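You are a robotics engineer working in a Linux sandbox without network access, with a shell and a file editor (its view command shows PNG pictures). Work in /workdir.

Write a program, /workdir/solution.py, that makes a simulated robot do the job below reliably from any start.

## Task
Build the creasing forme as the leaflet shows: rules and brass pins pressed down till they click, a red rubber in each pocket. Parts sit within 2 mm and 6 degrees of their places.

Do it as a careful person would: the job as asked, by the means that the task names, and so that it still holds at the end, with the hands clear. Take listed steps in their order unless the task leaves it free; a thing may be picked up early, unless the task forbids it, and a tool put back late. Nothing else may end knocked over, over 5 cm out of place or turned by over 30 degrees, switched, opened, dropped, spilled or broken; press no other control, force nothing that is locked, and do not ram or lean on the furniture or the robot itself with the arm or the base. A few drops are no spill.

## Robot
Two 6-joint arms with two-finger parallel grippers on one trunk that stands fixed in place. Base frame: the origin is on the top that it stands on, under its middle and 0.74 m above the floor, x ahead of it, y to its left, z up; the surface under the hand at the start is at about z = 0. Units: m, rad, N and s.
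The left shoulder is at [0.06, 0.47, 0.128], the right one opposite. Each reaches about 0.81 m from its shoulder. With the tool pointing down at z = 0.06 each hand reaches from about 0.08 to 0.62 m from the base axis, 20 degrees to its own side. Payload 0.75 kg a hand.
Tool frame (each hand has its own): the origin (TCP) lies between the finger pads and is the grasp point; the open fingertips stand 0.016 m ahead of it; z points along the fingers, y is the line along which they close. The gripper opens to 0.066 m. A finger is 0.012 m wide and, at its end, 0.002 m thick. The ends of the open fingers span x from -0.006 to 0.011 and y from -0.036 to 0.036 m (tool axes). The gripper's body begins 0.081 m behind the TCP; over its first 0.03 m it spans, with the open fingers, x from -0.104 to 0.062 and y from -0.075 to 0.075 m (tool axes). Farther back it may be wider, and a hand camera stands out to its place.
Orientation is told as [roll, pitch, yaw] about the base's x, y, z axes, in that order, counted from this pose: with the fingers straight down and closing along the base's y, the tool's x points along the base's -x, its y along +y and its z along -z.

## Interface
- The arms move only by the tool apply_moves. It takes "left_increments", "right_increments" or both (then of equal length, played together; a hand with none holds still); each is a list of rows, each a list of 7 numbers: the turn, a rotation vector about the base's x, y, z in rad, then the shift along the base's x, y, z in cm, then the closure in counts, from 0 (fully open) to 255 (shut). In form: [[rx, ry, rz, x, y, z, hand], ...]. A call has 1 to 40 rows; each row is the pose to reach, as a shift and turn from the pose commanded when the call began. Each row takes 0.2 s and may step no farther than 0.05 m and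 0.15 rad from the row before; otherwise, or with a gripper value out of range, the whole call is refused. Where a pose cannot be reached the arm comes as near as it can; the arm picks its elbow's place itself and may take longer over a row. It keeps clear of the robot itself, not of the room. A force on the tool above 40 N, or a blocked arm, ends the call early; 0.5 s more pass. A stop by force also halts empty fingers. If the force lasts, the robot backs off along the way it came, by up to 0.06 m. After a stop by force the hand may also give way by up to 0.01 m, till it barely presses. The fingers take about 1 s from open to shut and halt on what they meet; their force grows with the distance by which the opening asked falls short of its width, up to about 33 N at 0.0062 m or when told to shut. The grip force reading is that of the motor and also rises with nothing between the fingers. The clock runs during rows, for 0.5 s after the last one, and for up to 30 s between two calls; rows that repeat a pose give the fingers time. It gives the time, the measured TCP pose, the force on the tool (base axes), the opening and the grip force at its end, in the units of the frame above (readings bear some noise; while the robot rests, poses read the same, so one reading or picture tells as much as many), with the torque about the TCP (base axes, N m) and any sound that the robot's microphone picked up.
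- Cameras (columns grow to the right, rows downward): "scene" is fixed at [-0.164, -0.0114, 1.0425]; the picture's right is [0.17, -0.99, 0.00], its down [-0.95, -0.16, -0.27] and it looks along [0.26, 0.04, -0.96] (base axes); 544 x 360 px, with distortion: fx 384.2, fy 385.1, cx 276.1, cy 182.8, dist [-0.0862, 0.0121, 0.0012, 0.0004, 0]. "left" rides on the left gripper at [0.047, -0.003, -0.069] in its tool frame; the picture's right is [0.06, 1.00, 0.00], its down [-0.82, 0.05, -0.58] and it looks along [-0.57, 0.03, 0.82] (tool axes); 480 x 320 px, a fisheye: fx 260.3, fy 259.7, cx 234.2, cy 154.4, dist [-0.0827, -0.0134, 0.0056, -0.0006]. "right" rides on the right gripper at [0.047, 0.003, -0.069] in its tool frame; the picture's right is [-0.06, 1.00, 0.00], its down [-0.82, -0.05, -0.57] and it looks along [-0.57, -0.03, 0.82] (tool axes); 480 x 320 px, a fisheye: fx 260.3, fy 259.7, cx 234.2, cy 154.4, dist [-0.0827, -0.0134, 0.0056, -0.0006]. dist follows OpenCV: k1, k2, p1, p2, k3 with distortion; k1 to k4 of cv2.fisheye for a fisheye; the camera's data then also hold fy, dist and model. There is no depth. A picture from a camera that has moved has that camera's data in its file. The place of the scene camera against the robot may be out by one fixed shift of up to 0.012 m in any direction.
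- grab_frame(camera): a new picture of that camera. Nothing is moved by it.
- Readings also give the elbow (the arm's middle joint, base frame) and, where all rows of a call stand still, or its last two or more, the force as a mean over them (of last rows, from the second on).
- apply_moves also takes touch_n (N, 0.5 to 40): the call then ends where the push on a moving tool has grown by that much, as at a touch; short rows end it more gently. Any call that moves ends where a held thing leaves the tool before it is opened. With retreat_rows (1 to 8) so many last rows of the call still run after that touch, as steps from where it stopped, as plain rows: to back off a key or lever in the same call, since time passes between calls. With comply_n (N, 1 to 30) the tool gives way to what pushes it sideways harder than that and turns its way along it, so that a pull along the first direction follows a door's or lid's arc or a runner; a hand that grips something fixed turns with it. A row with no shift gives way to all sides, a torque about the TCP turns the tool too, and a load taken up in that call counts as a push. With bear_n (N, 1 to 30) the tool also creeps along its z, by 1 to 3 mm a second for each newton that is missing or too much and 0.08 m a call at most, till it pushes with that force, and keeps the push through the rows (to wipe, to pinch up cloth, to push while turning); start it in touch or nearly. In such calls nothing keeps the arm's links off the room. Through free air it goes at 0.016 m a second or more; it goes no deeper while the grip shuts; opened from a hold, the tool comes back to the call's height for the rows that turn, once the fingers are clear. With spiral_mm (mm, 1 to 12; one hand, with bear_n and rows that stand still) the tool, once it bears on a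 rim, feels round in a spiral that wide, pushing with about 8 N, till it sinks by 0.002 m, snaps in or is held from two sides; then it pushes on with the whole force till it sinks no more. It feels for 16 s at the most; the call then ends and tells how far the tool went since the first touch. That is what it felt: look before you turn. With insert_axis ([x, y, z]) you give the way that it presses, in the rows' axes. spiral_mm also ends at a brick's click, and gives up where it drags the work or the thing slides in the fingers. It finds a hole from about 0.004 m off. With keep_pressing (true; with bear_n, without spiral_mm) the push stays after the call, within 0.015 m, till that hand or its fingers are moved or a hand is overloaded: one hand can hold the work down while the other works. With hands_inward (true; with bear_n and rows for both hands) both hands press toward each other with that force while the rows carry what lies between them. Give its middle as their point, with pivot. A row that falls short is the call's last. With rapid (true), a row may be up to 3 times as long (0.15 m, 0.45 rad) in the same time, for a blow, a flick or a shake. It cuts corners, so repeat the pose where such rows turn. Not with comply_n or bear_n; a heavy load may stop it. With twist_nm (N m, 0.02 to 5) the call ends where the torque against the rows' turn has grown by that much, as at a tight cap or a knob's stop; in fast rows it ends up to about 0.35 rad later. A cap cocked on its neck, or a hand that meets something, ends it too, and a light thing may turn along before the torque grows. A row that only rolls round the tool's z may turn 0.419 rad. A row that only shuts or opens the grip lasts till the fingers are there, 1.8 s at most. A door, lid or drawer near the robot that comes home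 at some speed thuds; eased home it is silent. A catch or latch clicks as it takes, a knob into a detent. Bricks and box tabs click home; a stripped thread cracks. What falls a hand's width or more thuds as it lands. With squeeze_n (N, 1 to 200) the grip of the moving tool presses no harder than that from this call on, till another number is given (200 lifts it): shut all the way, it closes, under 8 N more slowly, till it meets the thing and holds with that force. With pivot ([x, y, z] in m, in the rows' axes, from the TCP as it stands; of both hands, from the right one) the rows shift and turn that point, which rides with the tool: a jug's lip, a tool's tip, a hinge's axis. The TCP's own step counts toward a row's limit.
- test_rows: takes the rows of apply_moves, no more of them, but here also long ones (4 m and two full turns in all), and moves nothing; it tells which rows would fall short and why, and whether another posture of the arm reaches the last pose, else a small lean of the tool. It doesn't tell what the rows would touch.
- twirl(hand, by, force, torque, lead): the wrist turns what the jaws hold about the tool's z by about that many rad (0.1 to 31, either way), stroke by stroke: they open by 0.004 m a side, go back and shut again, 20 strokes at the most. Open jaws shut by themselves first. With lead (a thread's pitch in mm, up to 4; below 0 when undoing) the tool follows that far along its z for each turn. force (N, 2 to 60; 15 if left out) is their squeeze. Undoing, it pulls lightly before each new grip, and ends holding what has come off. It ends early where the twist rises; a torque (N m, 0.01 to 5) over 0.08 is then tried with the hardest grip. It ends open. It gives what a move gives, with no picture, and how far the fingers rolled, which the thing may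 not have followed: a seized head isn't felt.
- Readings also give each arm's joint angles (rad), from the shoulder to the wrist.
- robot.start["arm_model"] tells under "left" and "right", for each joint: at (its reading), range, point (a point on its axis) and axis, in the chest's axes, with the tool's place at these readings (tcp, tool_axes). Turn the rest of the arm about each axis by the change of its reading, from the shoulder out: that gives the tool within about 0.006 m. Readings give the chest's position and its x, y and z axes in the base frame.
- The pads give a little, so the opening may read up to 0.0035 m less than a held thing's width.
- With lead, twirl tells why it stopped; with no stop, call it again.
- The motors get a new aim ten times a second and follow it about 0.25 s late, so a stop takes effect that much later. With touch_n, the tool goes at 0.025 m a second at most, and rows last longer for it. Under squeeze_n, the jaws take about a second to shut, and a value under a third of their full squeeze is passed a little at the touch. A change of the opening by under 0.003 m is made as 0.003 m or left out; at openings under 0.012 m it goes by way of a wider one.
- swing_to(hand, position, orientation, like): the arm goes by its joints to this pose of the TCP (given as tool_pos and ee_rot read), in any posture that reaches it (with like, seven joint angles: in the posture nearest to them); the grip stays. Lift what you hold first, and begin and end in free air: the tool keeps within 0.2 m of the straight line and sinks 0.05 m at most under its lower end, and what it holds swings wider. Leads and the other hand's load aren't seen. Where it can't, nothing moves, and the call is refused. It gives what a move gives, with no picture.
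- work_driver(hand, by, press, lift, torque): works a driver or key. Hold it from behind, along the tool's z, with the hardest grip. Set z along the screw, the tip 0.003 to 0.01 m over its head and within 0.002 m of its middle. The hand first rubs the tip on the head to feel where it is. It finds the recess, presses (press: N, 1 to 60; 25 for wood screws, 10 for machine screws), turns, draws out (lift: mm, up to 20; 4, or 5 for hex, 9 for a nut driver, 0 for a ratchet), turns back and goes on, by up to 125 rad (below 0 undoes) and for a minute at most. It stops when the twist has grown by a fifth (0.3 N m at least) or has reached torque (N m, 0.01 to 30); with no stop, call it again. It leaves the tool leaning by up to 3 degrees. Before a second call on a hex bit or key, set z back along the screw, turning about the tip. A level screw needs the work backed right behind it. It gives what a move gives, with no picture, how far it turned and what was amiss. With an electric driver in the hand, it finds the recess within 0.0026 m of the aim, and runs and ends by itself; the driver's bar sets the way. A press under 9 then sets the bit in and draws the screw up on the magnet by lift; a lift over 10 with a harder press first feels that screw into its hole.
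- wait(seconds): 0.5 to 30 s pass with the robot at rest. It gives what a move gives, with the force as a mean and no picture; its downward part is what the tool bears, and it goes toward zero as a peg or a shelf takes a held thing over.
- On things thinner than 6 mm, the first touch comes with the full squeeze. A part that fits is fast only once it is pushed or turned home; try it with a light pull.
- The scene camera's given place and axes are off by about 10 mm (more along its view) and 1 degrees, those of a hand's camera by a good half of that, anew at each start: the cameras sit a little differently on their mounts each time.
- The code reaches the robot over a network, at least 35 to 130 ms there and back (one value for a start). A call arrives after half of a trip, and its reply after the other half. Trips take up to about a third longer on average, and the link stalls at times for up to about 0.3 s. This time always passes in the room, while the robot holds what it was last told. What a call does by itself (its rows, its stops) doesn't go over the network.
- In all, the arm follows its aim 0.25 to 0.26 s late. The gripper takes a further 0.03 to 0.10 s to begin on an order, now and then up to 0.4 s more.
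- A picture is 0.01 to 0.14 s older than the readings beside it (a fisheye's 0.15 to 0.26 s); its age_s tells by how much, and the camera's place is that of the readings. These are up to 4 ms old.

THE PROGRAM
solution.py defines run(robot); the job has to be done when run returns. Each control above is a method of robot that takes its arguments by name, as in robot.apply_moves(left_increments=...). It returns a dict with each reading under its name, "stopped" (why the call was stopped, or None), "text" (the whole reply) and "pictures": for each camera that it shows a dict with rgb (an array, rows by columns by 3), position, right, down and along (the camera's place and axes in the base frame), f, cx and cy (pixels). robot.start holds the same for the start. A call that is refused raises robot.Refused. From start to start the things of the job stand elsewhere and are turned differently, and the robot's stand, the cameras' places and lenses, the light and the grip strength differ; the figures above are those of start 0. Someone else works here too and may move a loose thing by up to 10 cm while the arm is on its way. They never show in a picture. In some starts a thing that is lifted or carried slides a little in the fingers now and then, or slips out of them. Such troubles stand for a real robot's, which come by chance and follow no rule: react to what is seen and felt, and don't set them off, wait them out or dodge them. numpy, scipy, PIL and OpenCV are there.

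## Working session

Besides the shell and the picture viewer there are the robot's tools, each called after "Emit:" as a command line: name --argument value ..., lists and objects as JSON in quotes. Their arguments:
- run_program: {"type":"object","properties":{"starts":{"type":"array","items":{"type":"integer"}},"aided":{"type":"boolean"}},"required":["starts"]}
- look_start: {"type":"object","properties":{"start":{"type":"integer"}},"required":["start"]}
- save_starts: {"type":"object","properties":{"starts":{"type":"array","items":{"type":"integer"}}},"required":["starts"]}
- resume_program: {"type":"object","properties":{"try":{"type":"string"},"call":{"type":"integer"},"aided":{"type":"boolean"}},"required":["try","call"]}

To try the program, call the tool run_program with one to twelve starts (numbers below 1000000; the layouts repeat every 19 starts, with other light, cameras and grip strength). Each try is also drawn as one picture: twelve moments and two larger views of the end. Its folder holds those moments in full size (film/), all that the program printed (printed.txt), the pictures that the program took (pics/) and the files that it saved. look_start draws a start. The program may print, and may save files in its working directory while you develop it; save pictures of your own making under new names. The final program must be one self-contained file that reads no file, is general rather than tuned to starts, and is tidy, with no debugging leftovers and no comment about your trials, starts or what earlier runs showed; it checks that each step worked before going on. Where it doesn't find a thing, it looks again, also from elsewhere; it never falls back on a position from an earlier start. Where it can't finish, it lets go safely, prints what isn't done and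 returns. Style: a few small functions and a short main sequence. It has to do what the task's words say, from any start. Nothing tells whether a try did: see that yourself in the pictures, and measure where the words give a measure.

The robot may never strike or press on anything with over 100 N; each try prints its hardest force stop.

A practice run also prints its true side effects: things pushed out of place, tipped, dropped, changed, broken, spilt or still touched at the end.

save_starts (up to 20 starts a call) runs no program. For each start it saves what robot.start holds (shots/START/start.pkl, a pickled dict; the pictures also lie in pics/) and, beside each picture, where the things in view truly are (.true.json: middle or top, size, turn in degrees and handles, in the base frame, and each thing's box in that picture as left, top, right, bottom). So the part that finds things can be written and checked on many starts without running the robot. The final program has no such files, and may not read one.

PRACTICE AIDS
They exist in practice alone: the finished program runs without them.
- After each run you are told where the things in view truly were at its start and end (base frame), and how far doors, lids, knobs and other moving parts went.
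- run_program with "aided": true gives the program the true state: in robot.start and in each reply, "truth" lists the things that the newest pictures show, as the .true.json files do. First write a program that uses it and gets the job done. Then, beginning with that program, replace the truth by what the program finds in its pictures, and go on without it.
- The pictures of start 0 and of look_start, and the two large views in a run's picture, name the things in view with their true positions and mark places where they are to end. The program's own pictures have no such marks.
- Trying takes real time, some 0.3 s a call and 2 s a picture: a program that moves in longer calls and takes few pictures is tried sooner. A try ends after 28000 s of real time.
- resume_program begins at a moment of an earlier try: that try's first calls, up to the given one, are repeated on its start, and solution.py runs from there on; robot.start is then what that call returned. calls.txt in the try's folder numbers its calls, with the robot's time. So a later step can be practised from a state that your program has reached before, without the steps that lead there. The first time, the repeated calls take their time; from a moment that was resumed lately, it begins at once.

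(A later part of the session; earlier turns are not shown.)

```bash
cd /workdir && cat src/50_work.py
```

```text
# ---------------------------------------------------------------- choosing arm and grip

HOVER = 45 * MM
LEANS = (0, 10, -10, 20, -20, 28, -28, 35, -35)
Move = namedtuple('Move', 'cost arm grip source seat turn target target_turn')


def tips_at(depth, lean, yaw=0.0):
    """The tool's pose in a part's frame, its lowest fingertip corner that far below the part's top."""
    return at(z=5.5 * MM * abs(np.sin(lean)) - depth, yaw=yaw) @ pose((0, -lean, 0)) @ DOWN @ at(z=-FINGERTIP)


def grip_of(kind, lean, across=0):
    return tips_at(kind.grip_depth + abs(lean) / 20 * MM, lean * DEG, across * DEG)


def overhang(T):
    """How far the hand, at this tool pose in the forme's frame, juts toward the leaflet that leans behind the forme."""
    hand = apply(T, HAND)
    return max(0, (hand[:, 1] - 0.5 * hand[:, 2] - 0.13 - np.maximum(abs(hand[:, 0]) - 0.2, 0)).max())


def strain(arm, forme, T):
    """How awkward it is to work at a tool pose: near the end of the reach, near the robot or the leaflet, or tried in vain."""
    joints = arm.solve(at(z=HOVER) @ T)
    if joints is None or joints[2] < STRETCHED or arm.solve(T, joints) is None:
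        return np.inf
    failures = sum((abs(gap(T, other)) < doubt_of(7, 15)).all() for other in arm.failed_at)
    return (8 * max(0, 1.05 - joints[2], 3.2 - 4 * joints[2], 0.75 - joints[4]) + (joints[5] / 2.4) ** 6 + 2 * joints[3] ** 2
            + overhang(inv(forme.place_for(arm)) @ T) / (10 * MM) + arm.crowding(T) / (4 * MM) + 3 * failures)


def tilting_strain(arm, top, grip):
    """How awkward it is to tilt a pin at its hole, toward the easier side."""
    poses = [top @ pose((side * PIN.tilt[0], 0, 0)) @ grip for side in (1, -1)]
    return min(arm.crowding(T) / (4 * MM) + 5 * (q is None or q[2] < 0.7) for T, q in zip(poses, map(arm.solve, poses)))


def best_turn(arm, forme, board, seat, grip, entering=False):
    """The cost and the turn of the easiest way round to hold a part in its seat."""
    top = board.place_for(arm) @ seat.top
    turns = arm.heading(top[:3, 3]) - yaw_of(top) + np.array([0, -40, 40, -80, 80]) * DEG if seat.kind is PIN else (0, np.pi)
    costs = [strain(arm, forme, top @ at(yaw=turn) @ grip) + 0.01 * k for k, turn in enumerate(turns)]
    if entering and seat.kind is PIN:
        costs = [cost + tilting_strain(arm, top @ at(yaw=turn), grip) for cost, turn in zip(costs, turns)]
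    return min(zip(costs, turns))


def best_move(arms, forme, source, seats, target):
    """The easiest way for one arm to bring a part from one of these seats to a seat of the forme."""
    best = Move(np.inf, *[None] * 7)
    for lean, arm, across in product(LEANS, arms, (0, 90) if target.kind is RUBBER else (0,)):
        grip, extra = grip_of(target.kind, lean, across), abs(lean) / 10 + across / 60
        cost, target_turn = best_turn(arm, forme, forme, target, grip, True) if extra < best.cost else (np.inf, 0)
        for seat in seats if cost + extra < best.cost else ():
            more, turn = best_turn(arm, forme, source, seat, grip)
            if cost + extra + more < best.cost:
                best = Move(cost + extra + more, arm, grip, source, seat, turn, target, target_turn)
    return best


def eased(arm, forme, top, grip):
    """The grip to put a pin in with: the one it was picked with, unless that leans far more than its hole calls for."""
    options = [(np.degrees(np.arccos(-grip[2, 2])) - 22, grip)] + [(abs(lean), grip_of(PIN, lean)) for lean in LEANS]
    return min(options, key=lambda o: o[0] / 10 + strain(arm, forme, top @ o[1]) + tilting_strain(arm, top, o[1]))[1]


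def plan(arms, forme, source, kind):
    """The hardest empty seat, and the first move toward it: straight there, or into another empty seat on the way."""
    seats = [seat for seat in source.seats_for(kind) if seat.full]
    direct = {target: best_move(arms, forme, source, seats, target) for target in forme.seats_for(kind) if not target.full}
    goal = max(direct, key=lambda target: direct[target].cost)
    routes = [[direct[goal]]]
    if direct[goal].cost > 3:
        routes += [[first, best_move(arms, forme, forme, [stop], goal)] for stop, first in direct.items() if stop is not goal]
    return goal, min(routes, key=lambda route: sum(move.cost + 2 for move in route))[0]


# ---------------------------------------------------------------- handling a part

def width_in(grip, kind):
    return abs(grip[:3, 1]) @ kind.size


def approach(arm, board, where, heights, up=np.array([0, 0, 1])):
    """Steps down to a tool pose given in the board's frame, correcting by sight, till it is there."""
    for count, height in enumerate(heights + heights[-1:] * 2, 1):
        goal = at(*up * height * MM) @ where
        arm.go(board.pose[arm] @ goal)
        sight(arm, board)
        miss = gap(goal, inv(board.pose[arm]) @ arm.tool)
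        if count >= len(heights) and np.linalg.norm(miss[3:] * [1, 1, 0.7]) < 1.4 * MM:
            break


def holds(arm):
    width = arm.load and width_in(inv(arm.held), arm.load)
    return bool(width) and max(width - 5 * MM, 0.6 * MM) < arm.opening < width + 1.5 * MM


def close_on(arm, kind, top, grip):
    """Shuts the fingers on the part whose top is at this pose."""
    off = gap(inv(grip), inv(arm.tool) @ top)
    arm.open_to(0)
    arm.play([], squeeze_n=kind.squeeze)
    arm.load, arm.held = kind, moved(inv(grip), off * [0, 1, 0, 1, 0, 1])
    say('  closed', kind.name, show(off), 'opening', arm.opening)
    if not holds(arm):
        raise Trouble(f'the {kind.name} was not gripped')


def let_go(arm, play=7 * MM):
    arm.open_to(width_in(inv(arm.held), arm.load) + play)
    arm.load = arm.held = None
    arm.play([])


def pick(arm, board, seat, turn, grip):
    top = seat.top @ at(z=0.6 * seat.high, yaw=turn)
    arm.open_to(width_in(grip, seat.kind) + (7 if board.fixed else 14) * MM)
    arm.travel(board.place_for(arm) @ at(z=HOVER) @ top @ grip)
    sight(arm, board, wide=True)
    approach(arm, board, top @ grip, (20, 7, 0))
    seat.full, seat.high = False, 0
    close_on(arm, seat.kind, board.pose[arm] @ top, grip)


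def pull_out(arm, board):
    """Pulls the held part clear of a board in small steps, straight up and no harder than needed, so that it does not bind."""
    start, force, most = arm.tool, 1.5, 0
    depth = 1.5 * MM - foot_of(arm, board.pose[arm])[2, 3]
    while most < depth and force < 30:
        arm.want = arm.turned = arm.joints
        arm.follow([at(z=most + 3 * MM) @ start], [[0, 0, force]], dead=(0, 0))
        height = gap(start, arm.tool)[5]
        say('      pull %.1f of %.1f' % (force, depth * 1000), show(gap(start, arm.tool)), arm.reply[arm.side + '_ft_force'])
        force, most = 1.4 * force + 1 if height < most + 0.7 * MM else force, max(most, height)


def draw_out(arm, rubber):
    """Draws a rubber that stands too near the arm's base out to a free place, the hand leaning away from the base."""
    pic, start = arm.look(), rubber.pose[arm][:3, 3]
    green, lanes = colours(pic)[1], []
    for turn in np.array([0, 20, -20, 40, -40, 55, -55]) * DEG:
        lane = at(*start[:2], 0, arm.heading(start) + turn)
        floor = apply(inv(pic.pose) @ lane, np.array([[x, y, 0] for x in range(30, 95, 6) for y in range(-30, 31, 6)]) * MM)
        clear, hidden = (pic.sample(mask, pic.pixels(floor)).mean() for mask in (green, 1.0 - pic.free))
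        lanes.append((clear + 0.8 * hidden - 0.02 * abs(turn), apply(lane, [62 * MM, 0, start[2]])))
    free, end = max(lanes, key=lambda lane: lane[0])
    say('draw out', start * 1000, end * 1000, [round(float(l[0]), 2) for l in lanes])
    if free < 0.85:
        raise Trouble('there is no room beside a rubber')
    first, last = (at(*point, arm.heading(point)) @ tips_at(11 * MM, -30 * DEG) for point in (start, end))
    arm.open_to(46 * MM)
    arm.travel(first @ at(z=-60 * MM))
    sight(arm, rubber, wide=True)
    first = at(*rubber.pose[arm][:2, 3] - start[:2]) @ first
    out = (arm.forward(arm.command(arm.solve(first)))[:3, 3] - arm.shoulder) * [1, 1, 0]
    first[:3, 3] += unit(out) * max(0, 0.124 - np.linalg.norm(out))
    say('  radius', np.linalg.norm(out))
    arm.go(first, step=12 * MM)
    arm.open_to(0)
    arm.play([], squeeze_n=12)
    say('  opening', arm.opening, truth_near(arm))
    arm.follow([at(z=5 * MM) @ moved(first, gap(first, last) * share) for share in np.linspace(0, 1, 6)] + [last])
    arm.open_to(46 * MM)
    arm.play([])
    arm.rise(HOVER)
    return at(*end)


def steps_at(pic, image, outlines, inner, outer):
    """By how much the image exceeds, so many pixels within the upper and the lower end of each outline, what lies beyond."""
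    ends = np.take_along_axis(outlines, outlines[..., 1:].argsort(1)[:, [0, -1]], 1)
    inside, beyond = (np.mean([pic.sample(image, ends + [[u, v], [u, -v]], np.nan) for u in (-1, 0, 1)], 0) for v in (inner, -outer))
    return np.nan_to_num(inside - beyond)


def likeness(pic, kind, outlines):
    """How well each outline fits a held part: its tint ends there. A pin's shiny top shows by any change of colour."""
    colour = pic.log_colour()
    tint = np.tanh(np.subtract(*colour[kind.tint]) / 2)
    if kind is not PIN:
        return steps_at(pic, tint, outlines, 2.3, 0.7).sum(1)
    whole, top = (np.minimum(np.linalg.norm([steps_at(pic, image, lines, reach, reach) for image in colour], axis=0), 1.2)
                  for lines, reach in ((outlines, 1.5), (outlines[:, PIN.corners[:, 2] == 0], 2.5)))
    return (steps_at(pic, np.minimum(tint, 0.35), outlines, 1.5, 1.5) + 0.15 * whole).sum(1) + 0.1 * top[:, 0]


def check_hold(arm, pic):
    """Finds how far the part has slid sideways in the fingers, and a pin swung; a swing too small to be sure of counts as none."""
    kind = arm.load
    section = apply(arm.held, kind.corners[kind.corners[:, 2] == 0] if kind in RULES else kind.corners) * [1, 0, 1]
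    slides, swings = np.array(list(product(np.arange(-10, 10, 0.2), np.arange(-48, 49, 1.5) if kind is PIN else [0]))).T
    pads, level = at(z=FINGERTIP - 4 * MM), np.cross([0, 1, 0], arm.held[:3, 2])
    shifts = [pads @ pose((0, swing * DEG, 0), level * slide * MM) @ inv(pads) for slide, swing in zip(slides, swings)]
    outlines = pic.pixels(np.array([apply(inv(arm.camera) @ shift, section) for shift in shifts]))
    scores = likeness(pic, kind, outlines) * np.exp(-0.5 * ((slides / 8) ** 2 + (swings / 40) ** 2))
    say('  raw swing', swings[scores.argmax()]) if kind is PIN else 0
    if abs(swings[scores.argmax()]) < 7:
        scores[swings != 0] = 0
    say('  hold', round(scores.max(), 3), round(slides[scores.argmax()], 1), swings[scores.argmax()], truth_near(arm))
    note(what='hold', fit=dict(pose=inv(arm.camera) @ shifts[scores.argmax()] @ arm.held, hits=np.ones(1)), camera=arm.camera, held=arm.held, load=kind.name)
    if scores.max() > 0.025:
        arm.held = shifts[scores.argmax()] @ arm.held


def foot_of(arm, mouth):
    """The pose of the held part's underside, seen from a seat's mouth."""
    return inv(mouth) @ arm.tool @ arm.held @ at(z=-arm.load.size[2])


def tool_for(arm, foot):
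    return foot @ at(z=arm.load.size[2]) @ inv(arm.held)


def tamp(arm, forme, beside):
    """Presses the held part on the board, which shows how deep it sits in the fingers, and levels a lightly held one."""
    approach(arm, forme, tool_for(arm, beside), (9,))
    spot = forme.pose[arm] @ beside
    targets = [tool_for(arm, spot @ at(z=height * MM)) for height in (5, 2, 0, -1, -1.5)]
    arm.follow(targets, np.linspace([0, 0, 0], [0, 0, -4], 5), spot[:3, 3], squeeze_n=PIN.squeeze if arm.load is PIN else 20)
    arm.play([], squeeze_n=arm.load.squeeze)
    sight(arm, forme)
    foot = gap(at(), foot_of(arm, forme.pose[arm] @ beside))
    say('  tamp', show(foot), truth_near(arm))
    height, swing = arm.load.size[2], abs(arm.held[1, :3])
    arm.held = arm.held @ at(z=-height) @ pose(-foot[:3] * swing, (0, 0, -foot[5])) @ at(z=height)


def regrip(arm, forme, beside, grip):
    """Stands the held part on the board and takes it anew: a pin from above, any other without leaving its sides."""
    tamp(arm, forme, beside)
    kind, top = arm.load, inv(forme.pose[arm]) @ arm.tool @ arm.held
    spot = Seat(kind, *top[:2, 3] / MM, yaw_of(top) / DEG, kind.size[2])
    arm.relax()
    let_go(arm, (7 if kind is PIN else 5) * MM)
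    arm.settle()
    if kind is PIN:
        arm.rise(HOVER)
        pick(arm, forme, spot, 0, grip)
        tamp(arm, forme, spot.pose)
    else:
        approach(arm, forme, spot.top @ grip, (0,))
        close_on(arm, kind, forme.pose[arm] @ spot.top, grip)


# A part goes in corner first: the corner is swept against the seat's side and then its end, and the part is set upright.
# Each stage leads to a row in so many steps. Its second half is repeated if the corner then stands too high or too deep.
#                       shift (mm)       share of tilt  push (N)         steps  highest
#                       along across up  roll pitch     along across up
RULE_ENTRY = np.array([[-3.0, -1.7, 2.0, 1, 1, 0.0, 0.0, 0.0, 0, 0.0],
                       [-3.0, -1.7, -1.0, 1, 1, 0.0, 0.0, -0.7, 2, 0.3],
                       [-3.0, 0.5, -1.7, 1, 1, 0.0, 0.8, -1.1, 4, -0.6],
                       [-3.0, 0.0, -2.8, 0, 1, 0.0, 0.0, -0.4, 5, -1.8],
                       [1.5, 0.0, -3.2, 0, 1, 1.3, 0.0, -0.3, 3, -1.8],
                       [1.2, 0.0, -4.2, 0, 0, 1.0, 0.0, -0.9, 4, -1.5]])
RUBBER_ENTRY = np.array([[-2.0, -2.0, 2.0, 1, 1, 0.0, 0.0, 0.0, 0, 0.0],
                         [-2.0, -2.0, -1.8, 1, 1, 0.0, 0.0, -0.3, 3, -0.7],
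                         [0.7, 0.7, -2.8, 1, 1, 0.4, 0.4, -0.7, 3, -1.4],
                         [0.3, 0.3, -3.2, 0, 0, 0.2, 0.2, -1.5, 4, -1.2]])
PIN_ENTRY = np.array([[0.0, -3.0, 2.0, 1, 1, 0.0, 0.0, 0.0, 0, 0.0],
                      [0.0, -3.0, -2.5, 1, 1, 0.0, 0.0, -1.0, 3, -1.2],
                      [0.0, -0.5, -4.0, 1, 1, 0.0, 0.4, -2.5, 4, -2.2],
                      [0.0, 0.3, -3.8, 0, 0, 0.0, 0.2, -2.5, 6, -1.2]])
DEEPEST = -4.8
PIN_AIMS, PIN_SWAYS = (0, 0, 2, 0, -2, 0), (1.4, -2.8, -1.4, 4.2, 1.4, -2.8)


def tilted(arm, mouth, way, step):
    """The tool pose for a step of an entry. The columns of way point along, across and up, toward the leading corner."""
    corner = way @ (arm.load.size * [0.5, 0.5, 0])
    roll, pitch = np.cross([0, 0, 1], way.T[1::-1]) * (arm.load.tilt * step[3:5])[:, None]
    return tool_for(arm, mouth @ pose(pitch, corner + way @ step[:3] * MM) @ pose(roll) @ at(*-corner))


def ways_in(arm, forme, mouth):
    """The ways within reach to lead the held part into a mouth, best first: toward the shoulder, or for a pin off the leaflet."""
    frame, found = forme.pose[arm] @ mouth, []
    inward = np.where((arm.shoulder - frame[:3, 3]) @ frame[:3, :2] > 0, 1, -1)
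    ways = [np.diag([*inward * signs, 1]) for signs in product((0,) if arm.load is PIN else (1, -1), (1, -1))]
    if arm.load is PIN:
        ways.sort(key=lambda way: overhang(tilted(arm, mouth, way, RULE_ENTRY[0])) // (10 * MM))
    for way in ways:
        T = tilted(arm, frame, way, RULE_ENTRY[0])
        joints = arm.solve(at(z=12 * MM) @ T, arm.want)
        if joints is not None and joints[2] > STRETCHED:
            awkward = joints[2] < min(0.8, arm.want[2] - 0.1) or arm.crowding(T) > 18 * MM
            found.append((awkward, arm.crowding(T) // (6 * MM), len(found), way))
    if not found:
        raise Trouble(f'the {arm.load.name} cannot be tilted at its seat')
    return [way for awkward, _, _, way in sorted(found) if awkward == min(found)[0]]


def enter(arm, forme, mouth, attempt):
    """Leads the held part into the mouth of its seat; at some later attempts, by another corner."""
    ways, stages = ways_in(arm, forme, mouth), {RUBBER: RUBBER_ENTRY, PIN: PIN_ENTRY}.get(arm.load, RULE_ENTRY)
    way = ways[(0, 0, 1, 0, 2, 0)[attempt] % len(ways)]
    corner, lower = way @ (arm.load.size * [0.5, 0.5, 0]), 0
    approach(arm, forme, tilted(arm, mouth, way, stages[0]), (12, 6, 1))
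    say('  enter', attempt, len(ways), np.diag(way)[:2], 'q2 %.2f' % arm.joints[2], 'miss')
    for start, end in zip(stages, stages[1:]):
        steps, rolled, upright = np.linspace(start, end, int(end[8]) + 1)[1:], end[3] == 1, not end[4]
        for steps in (steps, steps[len(steps) // 2:]):
            frame = forme.pose[arm] @ mouth
            targets = [at(z=-lower * MM) @ tilted(arm, frame, way, step) for step in steps]
            arm.follow(targets, steps[:, 5:8] @ (frame[:3, :3] @ way).T, apply(frame, corner),
                       dead=(0.03 * rolled, 0.012 if upright else 0.03))
            sight(arm, forme)
            along, across, up = (apply(foot_of(arm, forme.pose[arm] @ mouth), corner) - corner) @ way / MM
            say('    stage', np.array([along, across, up]), 'low %.1f' % lower, truth_near(arm))
            if max(along, across) > 3.5:
                raise Trouble('the corner slid over the seat')
            if DEEPEST < up < end[9] or upright:
                break
            lower = np.clip(lower + up - np.clip(up, DEEPEST + 1, end[9] - 0.7), -2.5, 2.5)
        if up > end[9] and not rolled:
            raise Trouble('the corner does not sink into the seat')


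def press(arm, forme, where, point, limits, sways=()):
    """Presses down toward a tool pose in small steps, no harder than needed or than the limits for the way and its end,
    till something clicks. Gives the height that was left. The pose and the point pressed are in the forme's frame.
    Where it sticks on the way, it first shifts by each of the sways (mm, along the tool's x)."""
    force, least, sways = 1.5, np.inf, list(sways)
    while True:
        high = gap(forme.pose[arm] @ where, arm.tool)[5]
        stuck, least = least - high < 0.7 * MM, min(least, high)
        down = int(least < 3.5 * MM)
        if stuck and sways and not down and force > 3:
            where = at(*unit(where[:2, 0]) * sways.pop(0) * MM * (1 if least > 7 * MM else 0.5)) @ where
        else:
            force = 1.4 * force + 1 if stuck else max(force, down * min(5.5, limits[1]))
        target = forme.pose[arm] @ where
        say('      push %.1f high %.1f sw %d' % (force, high * 1000, len(sways)), show(gap(at(), inv(target) @ arm.tool))[3:5], arm.heard, truth_near(arm))
        if arm.clicked or force > limits[down] or high < -4 * MM:
            break
        arm.want = arm.turned = arm.joints
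        arm.follow([at(z=max(high - 2.5 * MM, -0.5 * MM)) @ target], [[0, 0, -force]], apply(forme.pose[arm], point), (0, 0))
        if high > 7 * MM:
            sight(arm, forme)
    say('  pushed %.1f left %.1f' % (force, least * 1000), arm.heard, truth_near(arm))
    arm.relax()
    return max(least, high - 1 * MM)


def look_over(arm, forme, beside):
    arm.rise(22 * MM)
    arm.go(forme.pose[arm] @ tool_for(arm, beside @ at(z=22 * MM)))
    check_hold(arm, sight(arm, forme))


def make_ready(arm, forme, beside, grip, anew):
    """Brings the held part over the board, makes sure of how it sits in the fingers, and takes it anew if it sits badly."""
    arm.travel(forme.pose[arm] @ tool_for(arm, beside @ at(z=35 * MM)))
    sight(arm, forme, wide=True)
    if not holds(arm):
        raise Trouble(f'the {arm.load.name} is no longer held')
    tamp(arm, forme, beside)
    look_over(arm, forme, beside)
    off = gap(grip @ at(z=FINGERTIP), inv(arm.held) @ at(z=FINGERTIP))
    say('  off', show(off))
    if anew or np.linalg.norm(off[:3]) > 9.5 * DEG or np.hypot(*off[3:5]) > 0.4 * arm.load.size[0] or not -3.5 * MM < off[5] < 2.5 * MM:
        regrip(arm, forme, beside, grip)
        look_over(arm, forme, beside)


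def insert(arm, forme, seat, turn, attempt):
    """Leads the held part into a seat and pushes it down; a rule or pin that binds on the way is pressed home once let go."""
    aside, sways = (PIN_AIMS[attempt] * MM, PIN_SWAYS) if arm.load is PIN else (0, ())
    mouth, depth = seat.pose @ at(yaw=turn) @ at(x=aside), arm.load.size[2] - arm.load.proud
    enter(arm, forme, mouth, attempt)
    limits, enough = ((4, 4), 1.4 * MM) if arm.load is RUBBER else ((6, 18 * (seat.goal is seat)), depth - 5 * MM)
    seat.high = press(arm, forme, tool_for(arm, mouth @ at(z=-depth)), mouth[:3, 3], limits, sways)
    if seat.high > enough:
        raise Trouble(f'the {arm.load.name} does not go down')


def place(arm, forme, seat, turn, grip):
    """Tries a few times to put the held part in a seat of the forme; tells whether that worked."""
    arm.heard = ''
    if seat.kind is PIN:
        grip = eased(arm, forme, forme.pose[arm] @ seat.top @ at(yaw=turn), grip)
    for attempt in range(6):
        try:
            arm.rise(30 * MM if attempt else 55 * MM)
            make_ready(arm, forme, seat.beside @ at(yaw=turn), grip, attempt == 3)
            insert(arm, forme, seat, turn, attempt)
        except Trouble:
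            if not arm.clicked:
                if holds(arm):
                    continue
                raise
        let_go(arm)
        seat.full, seat.fast = True, arm.clicked or seat.kind is RUBBER and seat.goal is seat
        arm.rise(HOVER)
        say('  placed', attempt, arm.heard, truth_near(arm, (forme.pose[arm] @ seat.pose)[:3, 3]))
        return True
    return False


def press_home(arms, forme, seat, along):
    """Presses a part down with the shut fingertips, so far along it from its middle; tells whether it stands in its seat."""
    top = seat.top @ at(x=along * seat.kind.size[0])
    options = [(lean / 10 + 2 * np.cos(turn * DEG) ** 2, arm, top @ tips_at(0, lean * DEG, turn * DEG) @ at(x=-5 * MM * (lean > 0)))
               for arm in arms for lean in (0, 12, 24, 35) for turn in range(0, 360, 30)]
    _, arm, where = min(options, key=lambda o: o[0] + strain(o[1], forme, forme.pose[o[1]] @ o[2]))
    arm.open_to(3 * MM)
    arm.travel(forme.pose[arm] @ at(z=35 * MM) @ where)
    arm.heard = ''
    sight(arm, forme, wide=True)
    approach(arm, forme, where, (13,))
    say('  home', along, arm.side)
    try:
        left = press(arm, forme, where, top[:3, 3], (20 if seat.kind is PIN else 10, 30))
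        seat.high = max(left, 0)
        return abs(left) < 3.5 * MM
    finally:
        seat.fast = arm.clicked
        arm.rise(HOVER)


# ---------------------------------------------------------------- setting a fallen rule upright

def flat_grip(kind, turn):
    """The tool's pose, in the frame of a rule's face, to hold it near one end by the edges, or a short one by the ends."""
    if kind is SHORT:
        return tips_at(kind.size[1], 0, turn + 90 * DEG)
    return at(yaw=turn) @ at(x=-min(kind.size[0] / 2 - 4 * MM, 28 * MM)) @ tips_at(kind.size[1], 0)


def pick_lying(arm, forme, rule):
    """Takes a fallen rule with the fingertips on what it lies on. Another time, it is taken the other way round."""
    grip = min((flat_grip(rule.kind, turn) for turn in (0, np.pi)), key=lambda grip: strain(arm, forme, rule.pose[arm] @ grip))
    arm.failed_at.append(rule.pose[arm] @ grip)
    arm.open_to(width_in(rule.kind.face @ grip, rule.kind) + 9 * MM)
    arm.travel(at(z=HOVER) @ levelled(rule.pose[arm]) @ grip)
    arm.heard = ''
    for wide in (True, False):
        sight(arm, rule, wide)
        arm.go(at(z=22 * MM) @ levelled(rule.pose[arm]) @ grip)
    sight(arm, forme, wide=True)
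    floor = inv(forme.pose[arm]) @ at(z=-BOARD_TOP - 5 * MM) @ levelled(rule.pose[arm]) @ grip
    press(arm, forme, floor, floor[:3, 3], (6, 6))
    close_on(arm, rule.kind, arm.tool @ inv(rule.kind.face @ grip), rule.kind.face @ grip)
    arm.rise(0.1)
    say('  up', arm.opening, truth_near(arm))


def offer(giver, forme, facing, ways):
    """Holds a rule out aslant over the forme, in the easiest of these ways, a face toward one arm and the top toward the other."""
    top = at(*forme.pose[giver][:2, 3], 0.13, np.pi * (facing.shoulder[1] < 0)) @ pose((45 * DEG, 0, 0))
    giver.held = min((giver.held @ way for way in ways), key=lambda held: strain(giver, forme, top @ inv(held)))
    giver.travel(top @ inv(giver.held))
    sight(giver, forme, wide=True)
    say('  offered', giver.joints, giver.opening, truth_near(giver))
    if not holds(giver):
        raise Trouble(f'the {giver.load.name} is no longer held')
    return inv(forme.pose[giver]) @ giver.tool @ giver.held


def take_over(taker, forme, top, grip):
    """Takes the rule that the other hand offers, with its top at this pose in the forme's frame."""
    giver, where = taker.other, top @ grip
    taker.open_to(width_in(grip, giver.load) + 16 * MM)
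    taker.travel(forme.pose[taker] @ where @ at(z=-60 * MM))
    sight(taker, forme, wide=True)
    approach(taker, forme, where, (22, 0), -where[:3, 2])
    say('  taking', taker.joints, truth_near(taker))
    close_on(taker, giver.load, forme.pose[taker] @ top, grip)
    let_go(giver, 12 * MM)
    giver.go(giver.tool @ at(z=-50 * MM), step=12 * MM)
    say('  handed', taker.opening, truth_near(taker))


def hand_over(giver, forme):
    """Turns a rule that is held flat the other way up and passes it to the other hand; gives that hand's move to a seat."""
    kind, seat = giver.load, Seat(giver.load, 0, 0)
    seat.top = offer(giver, forme, giver, [pose((0, np.pi, 0), (0, 0, -kind.size[2]))])
    moves = [best_move([giver.other], forme, forme, [seat], target) for target in forme.seats_for(kind) if not target.full]
    move = min(moves, key=lambda move: move.cost)
    if move.arm is None:
        raise Trouble(f'the {kind.name} cannot be handed over')
    take_over(move.arm, forme, seat.top @ at(yaw=move.turn), at(z=-1 * MM) @ move.grip)
    return move


def hand_back(giver, forme):
    """Passes a rule that was just picked from its seat to the other hand, which holds it flat."""
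    top = offer(giver, forme, giver.other, [at(), at(yaw=np.pi)])
    grip = giver.load.face @ at(z=-4 * MM) @ flat_grip(giver.load, np.pi * (inv(giver.held)[0, 3] < 0))
    take_over(giver.other, forme, top, grip)
```

```bash
cd /workdir && cat src/60_main.py && cat src/30_arm.py
```

```text
# ---------------------------------------------------------------- the job

def find_forme(arms, forme):
    def confirm(arm, rough):
        calibrate(arm, forme, rough)
        calibrate(arm.other, forme, rough)

    search(arms, forme.name, lambda pic: spot_boards(pic, forme.size), confirm)


def find_rubber(arms):
    def confirm(arm, rough):
        rubber = survey_loose(arm, LooseRubber(), rough)
        if np.linalg.norm((rubber.pose[arm][:3, 3] - arm.shoulder)[:2]) < 0.148:
            rubber = survey_loose(arm, rubber, draw_out(arm, rubber))
        return rubber

    return search(arms, RUBBER.name, spot_rubbers, confirm)


def find_rack(arms, forme, racks, kind):
    """The rack that the next part of this kind comes from. If it seems to have none left, it is looked over once more."""
    rack = next(rack for rack in racks if rack.seats_for(kind))

    def confirm(arm, rough):
        if survey(arm, racks, rough) is not rack:
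            raise Trouble('that is the other rack')
        if not any(seat.full for seat in rack.seats_for(kind)):
            pic = arm.look()
            for seat in rack.seats_for(kind):
                leans = [rack.pose[arm] @ at(*seat.pose[:3, 1] * lean * MM) for lean in np.arange(-4.5, 5, 1.5)]
                seat.full = any((filled(pic, inv(pic.pose) @ T, seat) or 0) > 0.4 for T in leans)

    if not rack.pose or not any(seat.full for seat in rack.seats_for(kind)):
        rack.pose.clear()
        search(arms, rack.name, lambda pic: spot_boards(pic, rack.size, [board for board in [forme] + racks if board.pose]), confirm)
    return rack


def fetch(move):
    """Picks the part of a move. If that fails, the pose is avoided from then on, and a loose source is looked for anew."""
    try:
        pick(move.arm, move.source, move.seat, move.turn, move.grip)
    except Trouble:
        move.arm.failed_at.append(move.source.place_for(move.arm) @ move.seat.top @ at(yaw=move.turn) @ move.grip)
        if not move.source.fixed:
            move.source.pose.clear()
        raise


def deliver(forme, move, goal):
    """Puts the held part in the seat of its move or, failing that, in an easier one, from where it can be taken on."""
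    arm, grip = move.arm, move.grip
    empty = [(*best_turn(arm, forme, forme, seat, grip, True), seat) for seat in forme.seats_for(goal.kind) if not seat.full]
    others = sorted((way for way in empty if way[0] < 5 and way[2] is not move.target), key=lambda way: way[0])
    for _, turn, seat in ([(0, move.target_turn, move.target)] + others[:1]) * 2:
        seat.goal = goal
        if place(arm, forme, seat, turn, grip):
            return
        say('  GAVE UP at', seat.pose[:2, 3] * 1000)
        arm.failed_at.append(forme.pose[arm] @ seat.top @ at(yaw=turn) @ grip)
    arm.rise(30 * MM)
    tamp(arm, forme, seat.beside @ at(yaw=turn))
    raise Trouble(f'the {goal.kind.name} does not go in')


def carry(forme, move, goal):
    """Brings a part one seat farther. One that leaves the fingers over a seat is next felt for in that seat."""
    if move.arm is None:
        raise Trouble(f'no {goal.kind.name} can be brought to its place')
    say(move.seat.kind.name, [(move.arm.side, round(float(move.cost), 1), round(np.degrees(np.arccos(-move.grip[2, 2]))), move.target.pose[:2, 3] * 1000)], goal is move.target, move.arm.reply.get('clock'))
    if not move.arm.load:
        fetch(move)
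    try:
        if goal.kind is not RUBBER:
            pull_out(move.arm, move.source)
        deliver(forme, move, goal)
    except Trouble:
        say('LOST?', move.arm.opening, move.arm.heard, truth_lost(move.arm, move.seat.kind))
        for board in (forme, move.source):
            for seat in board.seats_for(goal.kind):
                seat.full |= np.linalg.norm(gap(board.pose[move.arm] @ seat.top, move.arm.tool)[3:5]) < 18 * MM
        raise


def make_fast(arms, forme, seat):
    """Presses on a rule or pin that has not clicked: on its middle, and if it stands well there, on its ends."""
    for along in {RUBBER: (), PIN: (0,)}.get(seat.kind, (0, 0.35, -0.35)):
        with suppress(Trouble):
            if not press_home(arms, forme, seat, along):
                break
        if seat.fast:
            break


def find_fallen(arms, forme, racks, kind):
    """If a rule of this kind is missing, looks for it where the last mishap was, unless it has been tried for too often."""
    missing = sum(seat.full for board in [forme] + racks for seat in board.seats_for(kind)) < len(forme.seats_for(kind))
    if kind in RULES and missing and forme.mishap is not None and forme.retrieved.count(kind) < 4:
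        with suppress(Trouble):
            return survey_loose(nearest_arm(arms, forme.mishap), LyingRule(kind, forme.mishap), forme.mishap)
    return None


def bring_next(arms, forme, racks, kind):
    """Brings one more part to the forme, a fallen one first."""
    fallen = find_fallen(arms, forme, racks, kind)
    if fallen:
        arm = next(iter(fallen.pose))
        forme.retrieved.append(kind)
        pick_lying(arm, forme, fallen)
        move = hand_over(arm, forme)
        goal = move.target
    else:
        goal, move = plan(arms, forme, find_rubber(arms) if kind is RUBBER else find_rack(arms, forme, racks, kind), kind)
    carry(forme, move, goal)


def see_to(arms, forme, seat):
    """Presses a loose part home, or else sets it in anew; a rule that had fallen and goes down but won't click, the other way up."""
    goal = seat if seat.goal.full else seat.goal
    if goal is seat:
        make_fast(arms, forme, seat)
    if seat.fast:
        return
    move = best_move(arms, forme, forme, [seat], goal)
    if move.arm and goal is seat and seat.kind in forme.retrieved and seat.high < 2 * MM:
        fetch(move)
        move.arm.rise(0.1)
        seat.full = not holds(move.arm)
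        hand_back(move.arm, forme)
        move = hand_over(move.arm.other, forme)
        goal = move.target
    carry(forme, move, goal)


def next_step(arms, forme, racks, kind):
    """Finds the forme, or sees to a part that stands loose in it, or else brings the next one."""
    loose = [seat for seat in forme.seats_for(kind) if seat.full and not seat.fast]
    if len(forme.anchor) < len(arms):
        find_forme(arms, forme)
    elif loose:
        see_to(arms, forme, loose[0])
    else:
        bring_next(arms, forme, racks, kind)


def clear_away(arms):
    """Lowers what the hands hold to the boards' height, lets go of it, and takes them off the work."""
    for arm in arms:
        with suppress(Trouble):
            if holds(arm):
                arm.go(at(z=min(BOARD_TOP - foot_of(arm, at())[2, 3], 0)) @ arm.tool, step=10 * MM)
        for _ in range(3):
            with suppress(Trouble):
                if arm.load:
                    let_go(arm)
                if not arm.parked:
                    arm.rise(HOVER)
                    arm.park()


def fit_all(arms, forme, racks, kind):
    """Fits the parts of one kind, starting afresh after each mishap."""
    for _ in range(20):
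        checkpoint(arms, [forme] + racks)
        try:
            next_step(arms, forme, racks, kind)
        except Trouble as trouble:
            print(f'Starting afresh: {trouble}.')
            forme.mishap = next((levelled(arm.tool) for arm in arms if arm.load), forme.mishap)
            clear_away(arms)
        if all(seat.fast for seat in forme.seats_for(kind)):
            return True
    return False


def run(robot):
    arms = [Arm(robot, side) for side in ('left', 'right')]
    arms[0].other, arms[1].other = arms[::-1]
    forme, racks = make_boards()
    for kind in RULES + [RUBBER, PIN]:
        if not fit_all(arms, forme, racks, kind):
            break
    clear_away(arms)
    missing = [seat.kind.name for seat in forme.seats if not seat.fast]
    print('Not fitted: ' + ', '.join(missing) + '.' if missing else 'The forme is built.')
    say('END', missing, final_truth(arms))


# ---------------------------------------------------------------- an arm

JOINTS = [0, 1, 3, 4, 5, 6]
STIFFNESS = np.array([43, 265, 227, 10, 37, 10])
SLACK = np.array([0.3, 2.5, 0.5, 0.3, 0.3, 0.3]) / 1000
FULL_OPENING = 66 * MM
STRETCHED = 0.55


def detour(points, centre, room):
    """Bends a line of points so that it keeps this much room round an upright obstacle, as far as its ends allow."""
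    out = (points - centre) * [1, 1, 0]
    distance, along = np.linalg.norm(out, axis=1), np.linalg.norm(points - points[0], axis=1)
    wanted = np.minimum(room, np.minimum(distance[0] + along, distance[-1] + along[::-1]))
    return points + unit(out) * np.maximum(wanted - distance, 0)[:, None]


class Arm:
    """Moves one arm and sees with its camera. Poses are true ones: the readings, corrected by what the camera saw."""

    def __init__(self, robot, side):
        model, chest = robot.start['arm_model'][side], np.array(robot.start['chest position'])
        self.robot, self.side, self.other, self.parked = robot, side, None, False
        self.grip, self.load, self.held, self.heard, self.failed_at = 0, None, None, '', []
        self.home, self.range = np.array(model['at'])[JOINTS], np.array(model['range'])[JOINTS]
        self.axes, self.points = unit(np.array(model['axis'])[JOINTS]), np.array(model['point'])[JOINTS] + chest
        self.home_tool = from_axes(model['tool_axes'], model['tcp'] + chest)
        self.shoulder = self.points[1]
        self.offsets, self.way = np.zeros(6), np.zeros(6)
        self.read(robot.start)
        self.settle()
        self.camera = inv(self.forward(self.joints)) @ Picture(robot.start['pictures'][side]).pose

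    def read(self, reply):
        self.reply = reply
        self.joints = np.array(reply[self.side + '_joint angles'])[JOINTS]
        self.opening = reply[self.side + '_opening']
        self.heard += str(reply.get('heard', ''))

    @property
    def clicked(self):
        return self.heard.rfind('snap') > self.heard.rfind('pop')

    def forward(self, joints, jacobian=False):
        T, axes, points = np.eye(4), [], []
        turns = Rotation.from_rotvec(self.axes * (joints - self.home)[:, None]).as_matrix()
        for axis, point, turn in zip(self.axes, self.points, turns):
            axes.append(T[:3, :3] @ axis)
            points.append(apply(T, point))
            T[:3, 3] += T[:3, :3] @ (point - turn @ point)
            T[:3, :3] = T[:3, :3] @ turn
        T = T @ self.home_tool
        return (T, np.hstack([axes, np.cross(axes, T[:3, 3] - points)]).T) if jacobian else T

    @property
    def tool(self):
        return self.forward(self.joints + self.offsets)

    def heading(self, point):
        """The yaw at which the hand's camera looks away from the shoulder."""
        return np.arctan2(*(point[:2] - self.shoulder[:2])[::-1])

    def solve(self, target, seed=None):
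        """The joint readings that truly put the tool at the target, elbow up; None if there are none."""
        if seed is None:
            bearing = self.heading(target[:3, 3])
            roll = (yaw_of(target @ DOWN) - bearing + np.pi) % (2 * np.pi) - np.pi
            waist = self.home[0] + self.axes[0, 2] * (bearing - self.heading(self.points[4]))
            seed = np.array([waist, 0.3, 1.6, 0, 1.2, np.sign(self.axes[5, 2]) * roll])
        joints = seed + self.offsets
        for _ in range(20):
            T, J = self.forward(joints, True)
            error = gap(T, target)
            if abs(error).max() < 1e-5:
                joints = joints - self.offsets
                return joints if (abs(joints - self.range.mean(1)) < np.diff(self.range)[:, 0] / 2 - 0.04).all() else None
            step = np.linalg.solve(J.T @ J + 1e-6 * np.eye(6), J.T @ error)
            joints = joints + step / max(1, abs(step).max() / 0.4)
        return None

    def crowding(self, T):
        """By how much the hand, at this tool pose, is too near its arm's base or the camera pole."""
        low, high, middle, front = apply(T, np.array([[0, 0, -55], [0, 0, -200], [0, 0, -90], [-100, 0, -95]]) * MM)[:, :2]
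        base = min(np.linalg.norm(point - self.shoulder[:2]) for point in (low, high))
        behind_pole = 0.112 - middle[0] if middle[1] * self.shoulder[1] < 0 else 0
        return max(0, 0.175 - base, 0.11 - np.linalg.norm(middle), 0.05 - np.linalg.norm(front), behind_pole)

    def command(self, joints, wrench=np.zeros(6)):
        """The aim that brings the soft joints to these angles against sag and friction, and exerts a wrench there."""
        T, J = self.forward(joints + self.offsets, True)
        reach = np.linalg.norm((T[:3, 3] - self.shoulder)[:2])
        sag = np.array([0, 3 - 60 * reach, -7, 0, 0, 0]) / 1000
        play = np.array([2, 8 + 25 * reach, 5.8, 2.2, 2.7, 3.5]) / 1000
        return joints + sag + self.way * play + J.T @ wrench / STIFFNESS

    def settle(self):
        """In free air: takes the place that the arm has reached as the one it was sent to."""
        self.want, self.turned, self.aim = self.joints, self.joints, self.command(self.joints)

    def relax(self):
        """In touch: stops pushing, and stays where it is."""
        self.want, self.turned, self.way = self.joints, self.joints, np.zeros(6)
        self.play([self.joints], rest=0)

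    def play(self, path, wrenches=None, rest=2, **options):
        """Leads the joints through a list of angles and lets them come to rest."""
        aims = [self.aim]
        for joints, wrench in zip(path, wrenches or np.zeros((len(path), 6))):
            before = self.way[1]
            self.turned = np.where(self.way * (joints - self.turned) > 0, joints, self.turned)
            self.way = np.where(abs(joints - self.turned) > SLACK, np.sign(joints - self.turned), self.way)
            if self.way[1] != before:
                aims.append(self.command(self.want, wrench))
            self.want = joints
            aims.append(self.command(joints, wrench))
        poses = [self.forward(self.aim)]
        for a, b in zip(aims, aims[1:]):
            step = gap(self.forward(a), self.forward(b))
            count = 1 + int(max(np.linalg.norm(step[:3]) / 0.145, np.linalg.norm(step[3:]) / 0.048))
            poses += [self.forward(q) for q in np.linspace(a, b, count + 1)[1:]]
        poses, self.aim = poses + poses[-1:] * rest, aims[-1]
        for first in range(0, len(poses) - 1, 40):
            rows = [[*(gap(poses[first], T) * [1, 1, 1, 100, 100, 100]).tolist(), self.grip] for T in poses[first + 1:first + 41]]
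            fault = self.send(rows, options)
            if fault:
                self.way = np.zeros(6)
                self.settle()
                raise Trouble(fault)

    def send(self, rows, options):
        """Plays rows on the robot; gives what went wrong, if anything did."""
        try:
            self.read(self.robot.apply_moves(**{self.side + '_increments': rows}, **options))
        except self.robot.Refused as refusal:
            return str(refusal)
        brief(self)
        return self.reply['stopped'] or 'out of reach' in self.reply['text'] and 'the arm fell short'

    def follow(self, targets, forces=None, point=None, dead=(0, 0.012), **options):
        """Leads the tool through poses, pushing with these forces at a point. The shoulder, which sticks the most, is not
        turned for a step within its dead band, onward and back: the tool leans a little about the point instead."""
        path, wrenches = [self.want], []
        for target, force in zip(targets, np.zeros((len(targets), 3)) if forces is None else forces):
            joints, lever = self.solve(target, path[-1]), np.zeros(3) if point is None else point - target[:3, 3]
            if joints is None:
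                raise Trouble('a pose is out of reach')
            back = path[-1][1] - joints[1]
            if -dead[0] < back * self.way[1] < dead[1] and self.way[1]:
                J = self.forward(joints + self.offsets, True)[1]
                lean = np.linalg.solve(J, np.r_[J[:3, 1], np.cross(lever, J[:3, 1])])
                joints = joints + lean * back / lean[1]
            path.append(joints)
            wrenches.append(np.r_[np.cross(lever, force), force])
        self.play(path[1:], wrenches, **options)

    def go(self, target, step=35 * MM, **options):
        """Goes on a straight line to a pose in free air."""
        start = self.forward(self.want + self.offsets)
        way = gap(start, target)
        count = 1 + int(max(np.linalg.norm(way[:3]) / 0.13, np.linalg.norm(way[3:]) / step))
        self.follow([moved(start, way * (k + 1) / count) for k in range(count)], **options)
        self.settle()

    def travel(self, target, parking=False):
        """Goes to a pose above the work, whichever way round the wrist has to turn, once the other arm, if empty, is away."""
        goal, self.parked = self.solve(target), False
        if goal is None:
            raise Trouble('a pose is out of reach')
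        if not parking and not self.other.load:
            self.other.park()
        start = self.forward(self.want + self.offsets)[:3, 3]
        count = 1 + int(max(np.linalg.norm(target[:3, 3] - start) / (42 * MM), np.linalg.norm(gap(self.tool, target)[:3]) / 0.13,
                            abs(goal - self.want)[5] / 0.2))
        path, points = [], detour(detour(np.linspace(start, target[:3, 3], count + 1), self.shoulder, 0.21), np.zeros(3), 0.16)
        for joints, point in zip(np.linspace(self.want, goal, count + 1)[1:], points[1:]):
            T = self.forward(joints + self.offsets)
            T[:3, 3] = point
            straight = self.solve(T, joints)
            path.append(joints if straight is None else straight)
        self.play(path)
        self.settle()

    def rise(self, height):
        """Goes straight up, at first slowly, from where the tool is; by the shoulder alone where there is no straight way.
        If it is stopped once clear of the work, as by the robot's own body, it steps toward the middle of its reach."""
        start, J = self.forward(self.joints + self.offsets, True)
        self.settle()
        path = [self.joints]
        for z in (2 * MM, 6 * MM, 11 * MM, 17 * MM, height):
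            joints = self.solve(at(z=z) @ start, path[-1])
            if joints is None or abs(joints - path[-1]).max() > 0.4:
                joints = path[-1] + np.eye(6)[1] * (start[2, 3] + z - self.forward(path[-1] + self.offsets)[2, 3]) / J[5, 1]
            path.append(joints)
        try:
            self.play(path[1:], rest=0)
        except Trouble as trouble:
            if self.tool[2, 3] < 50 * MM or 'left the tool' in str(trouble):
                raise
            out = (start[:3, 3] - self.shoulder) * [1, 1, 0]
            aside = at(*unit(out) * np.sign(0.28 - np.linalg.norm(out)) * 35 * MM)
            self.follow([aside @ self.tool, aside @ at(z=height) @ start])
        self.settle()

    def park(self):
        if not self.parked:
            point = self.shoulder + [0.25, 0, 0.11]
            self.travel(at(*point) @ DOWN, parking=True)
            self.parked = True

    def open_to(self, width):
        """Sets the opening for the moves to come."""
        self.grip = int(round(255 * (1 - width / FULL_OPENING)))

    def look(self, masked=True):
        reply = self.robot.grab_frame(camera=self.side)
        self.heard += str(reply.get('heard', ''))
        pic = Picture(reply['pictures'][self.side])
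        rows, columns = np.indices(pic.free.shape)
        pic.free[np.hypot(columns - pic.centre[0], rows - pic.centre[1]) > 0.88 * pic.focal[0]] = 0
        for side in (1, -1) * masked:
            pic.hide(pic.pixels(apply(inv(self.camera), finger_outline(self.opening, side))), 3)
        pic.pose = self.tool @ self.camera
        return pic
```

```bash
cd /workdir && grep -n "LOST?" -B32 -A6 runs/050_start1162/out.txt | cut -c1-190 | head -100
```

```text
61-      sight forme 118 1.00 [ 0.13 -0.26 -0.01  0.17  0.7   1.28]
62-      push 1.5 high 7.1 sw 6 [-0.48 -0.08]  -
63-      sight forme 115 1.00 [ 0.03  0.   -0.02  0.01  0.07 -0.2 ]
64-      push 3.1 high 6.9 sw 6 [-0.55 -0.06]  -
65-      push 3.1 high 6.0 sw 6 [-0.37 -0.46]  -
66-      push 3.1 high 6.6 sw 5 [-1.72 -0.46]  -
67-      push 3.1 high 5.5 sw 4 [ 0.18 -0.42]  -
68-      push 3.1 high 5.6 sw 3 [ 0.21 -0.42]  -
69-      push 3.1 high 5.2 sw 2 [-1.96 -0.42]  -
70-      push 3.1 high 4.1 sw 2 [-1.86 -0.81]  -
71-      push 3.1 high 1.9 sw 2 [-1.65 -0.99]  -
72-  pushed 3.1 left 1.9  -
73-  placed 0  -
74-brass pin [('right', 3.8, 28, array([100., -88.]))] False 126.5
75-      sight forme 364 1.00 [-0.33  0.41  0.07  0.23 -0.7  -2.63]
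76-      sight forme 278 1.00 [ 0.26 -0.21  0.38 -0.66  0.69  0.13]
77-      sight forme 212 0.91 [-0.08  0.1   0.07 -0.34  0.26 -0.36]
78-      sight forme 206 0.97 [ 0.08  0.05 -0.03  0.15 -0.05  0.16]
79-  closed brass pin [ 0.23  0.15  0.2  -0.02 -0.21 -0.12] opening 0.0086
80-      pull 1.5 of 13.6 [-0.16 -0.02 -0.05 -0.85  0.18  0.77] [4.6, 7.6, -9.3]
81-      pull 1.5 of 13.6 [-0.05  0.11 -0.19 -0.69  0.36  1.  ] [2.7, 6.8, -12.4]
82-      pull 3.1 of 13.6 [-0.21  0.39 -0.7  -0.73  0.07  0.86] [-1.1, 1.5, -13.6]
83-      pull 5.3 of 13.6 [ 0.17  0.84 -0.79 -0.1  -0.18  2.46] [-2.5, -1.6, -12.8]
84-      pull 5.3 of 13.6 [ 0.21  0.81 -0.78  0.19  0.21  2.99] [-0.3, -3.9, -14.0]
85-      pull 8.5 of 13.6 [ 0.27  0.98 -0.98 -0.01  0.49  3.16] [-0.4, -3.7, -16.1]
86-      pull 12.9 of 13.6 [ 0.45  1.56 -1.97  0.06  1.09  4.5 ] [1.0, -4.7, -20.6]
87-      pull 12.9 of 13.6 [ 0.46  1.68 -2.12  0.11  1.47  5.06] [-3.8, -10.2, -21.4]
88-      pull 19.0 of 13.6 [ 1.33  3.01 -3.29 -0.3   4.17  7.83] [-3.3, -13.5, -22.4]
89-      pull 19.0 of 13.6 [ 1.53  3.07 -3.42 -0.57  5.77  9.58] [0.4, -7.8, -25.3]
90-      pull 19.0 of 13.6 [ 1.54  3.17 -3.51 -0.53  6.15 10.15] [-1.3, -10.0, -26.4]
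91-    * 149.1 stopped in row 3 (right hand): the held thing left the tool; the commanded pose is now the measured one
92-  failed stopped in row 3 (right hand): the held thing left the tool; the commanded pose is now the measured one
93:LOST? 0.0  (array([ 0.26, -0.02,  0.1 ]), [])
94-TROUBLE Starting afresh: stopped in row 3 (right hand): the held thing left the tool; the commanded pose is now the measured one.
95-brass pin [('right', 0.0, 0, array([-85., -88.]))] False 157.9
96-      sight rack of long rules 140 0.77 [-0.09 -0.24 -0.15  0.94 -1.59  0.06]
97-      sight rack of long rules 110 0.81 [0.02 0.16 0.14 0.12 0.97 0.56]
98-      sight rack of long rules 67 0.75 [-0.8  -0.1  -0.02 -1.37  0.03  0.67]
99-      sight rack of long rules 59 0.75 [-0.17  0.14  0.01 -0.65 -0.41  0.09]
--
392-      sight forme 81 1.00 [0.07 0.   0.04 0.13 0.06 0.51]
393-    stage [ 0.   -1.67 -4.19] low 0.0 -
394-      sight forme 65 0.98 [-0.01  0.06 -0.18  2.3   0.51  1.33]
395-    stage [ 0.    0.11 -2.71] low 0.0 -
396-      push 1.5 high 9.4 sw 6 [-3.92 -0.29]  -
397-      sight forme 65 0.98 [-0.14  0.04 -0.02 -1.18  0.37 -0.18]
398-      push 1.5 high 8.3 sw 6 [-3.27 -0.12]  -
399-      sight forme 67 1.00 [-0.03 -0.    0.11 -0.53 -0.13  0.32]
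400-      push 1.5 high 7.2 sw 6 [-2.59 -0.17]  -
401-      sight forme 64 1.00 [ 0.08 -0.    0.01  0.66 -0.27 -0.51]
402-      push 3.1 high 6.9 sw 6 [-2.9  -0.06]  -
403-      push 3.1 high 5.6 sw 6 [-2.18 -0.77]  -
404-      push 3.1 high 5.6 sw 5 [-2.79 -0.88]  -
405-      push 3.1 high 1.2 sw 5 [-0.47 -1.18]  -
406-  pushed 3.1 left 1.2  -
407-  placed 0  -
408-brass pin [('right', 3.5, 28, array([119.,  18.]))] False 546.4
409-      sight forme 80 0.99 [-0.07  0.03 -0.21  0.56  0.18  0.35]
410-      sight forme 77 0.99 [ 0.26 -0.08  0.26 -0.68  0.54  0.74]
411-      sight forme 78 0.99 [-0.01 -0.   -0.09  0.38 -0.21 -0.1 ]
412-      sight forme 71 1.00 [-0.18 -0.05  0.   -0.25 -0.42 -0.92]
413-      sight forme 75 1.00 [ 0.07  0.03 -0.06  0.12  0.3   0.48]
414-  closed brass pin [-0.07 -0.18 -0.05 -0.56 -0.08 -0.13] opening 0.0086
415-      pull 1.5 of 12.0 [-0.11  0.03 -0.   -0.11 -0.34 -0.19] [0.7, 5.7, -16.5]
416-      pull 3.1 of 12.0 [-0.11  0.03 -0.   -0.11 -0.34 -0.19] [3.5, 14.5, -13.6]
417-      pull 5.3 of 12.0 [-0.22  0.07 -0.   -0.21 -0.67 -0.37] [-2.8, -5.4, -15.6]
418-      pull 8.5 of 12.0 [-0.05  0.02 -0.   -0.03 -0.09  0.2 ] [-0.3, 1.9, -11.4]
419-      pull 12.9 of 12.0 [ 0.45 -0.08  0.07  0.17  1.49  2.71] [-1.6, -1.8, -17.2]
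420-      pull 12.9 of 12.0 [ 0.49  0.02  0.04 -0.11  1.58  2.71] [0.7, 6.4, -16.9]
421-      pull 19.0 of 12.0 [ 0.68 -0.13 -0.35  0.46  2.14  3.09] [0.7, 7.2, -21.4]
422-    * 563.8 stopped in row 3 (right hand): the arm was blocked; the commanded pose is now the measured one
423-  failed stopped in row 3 (right hand): the arm was blocked; the commanded pose is now the measured one
424:LOST? 0.0086  (array([0.25, 0.14, 0.05]), [])
425-TROUBLE Starting afresh: stopped in row 3 (right hand): the arm was blocked; the commanded pose is now the measured one.
426-brass pin [('right', 3.4, 28, array([119.,  18.]))] False 573.5
427-      sight forme 81 0.99 [-0.1   0.02  0.04 -0.02 -0.48 -0.13]
428-      sight forme 83 0.99 [ 0.08  0.06  0.04 -0.45  0.56 -0.23]
429-      sight forme 70 0.95 [ 0.03 -0.    0.05  0.5  -0.18 -0.06]
430-      sight forme 69 0.95 [-0.03 -0.05  0.05 -0.57  0.2   0.19]
```

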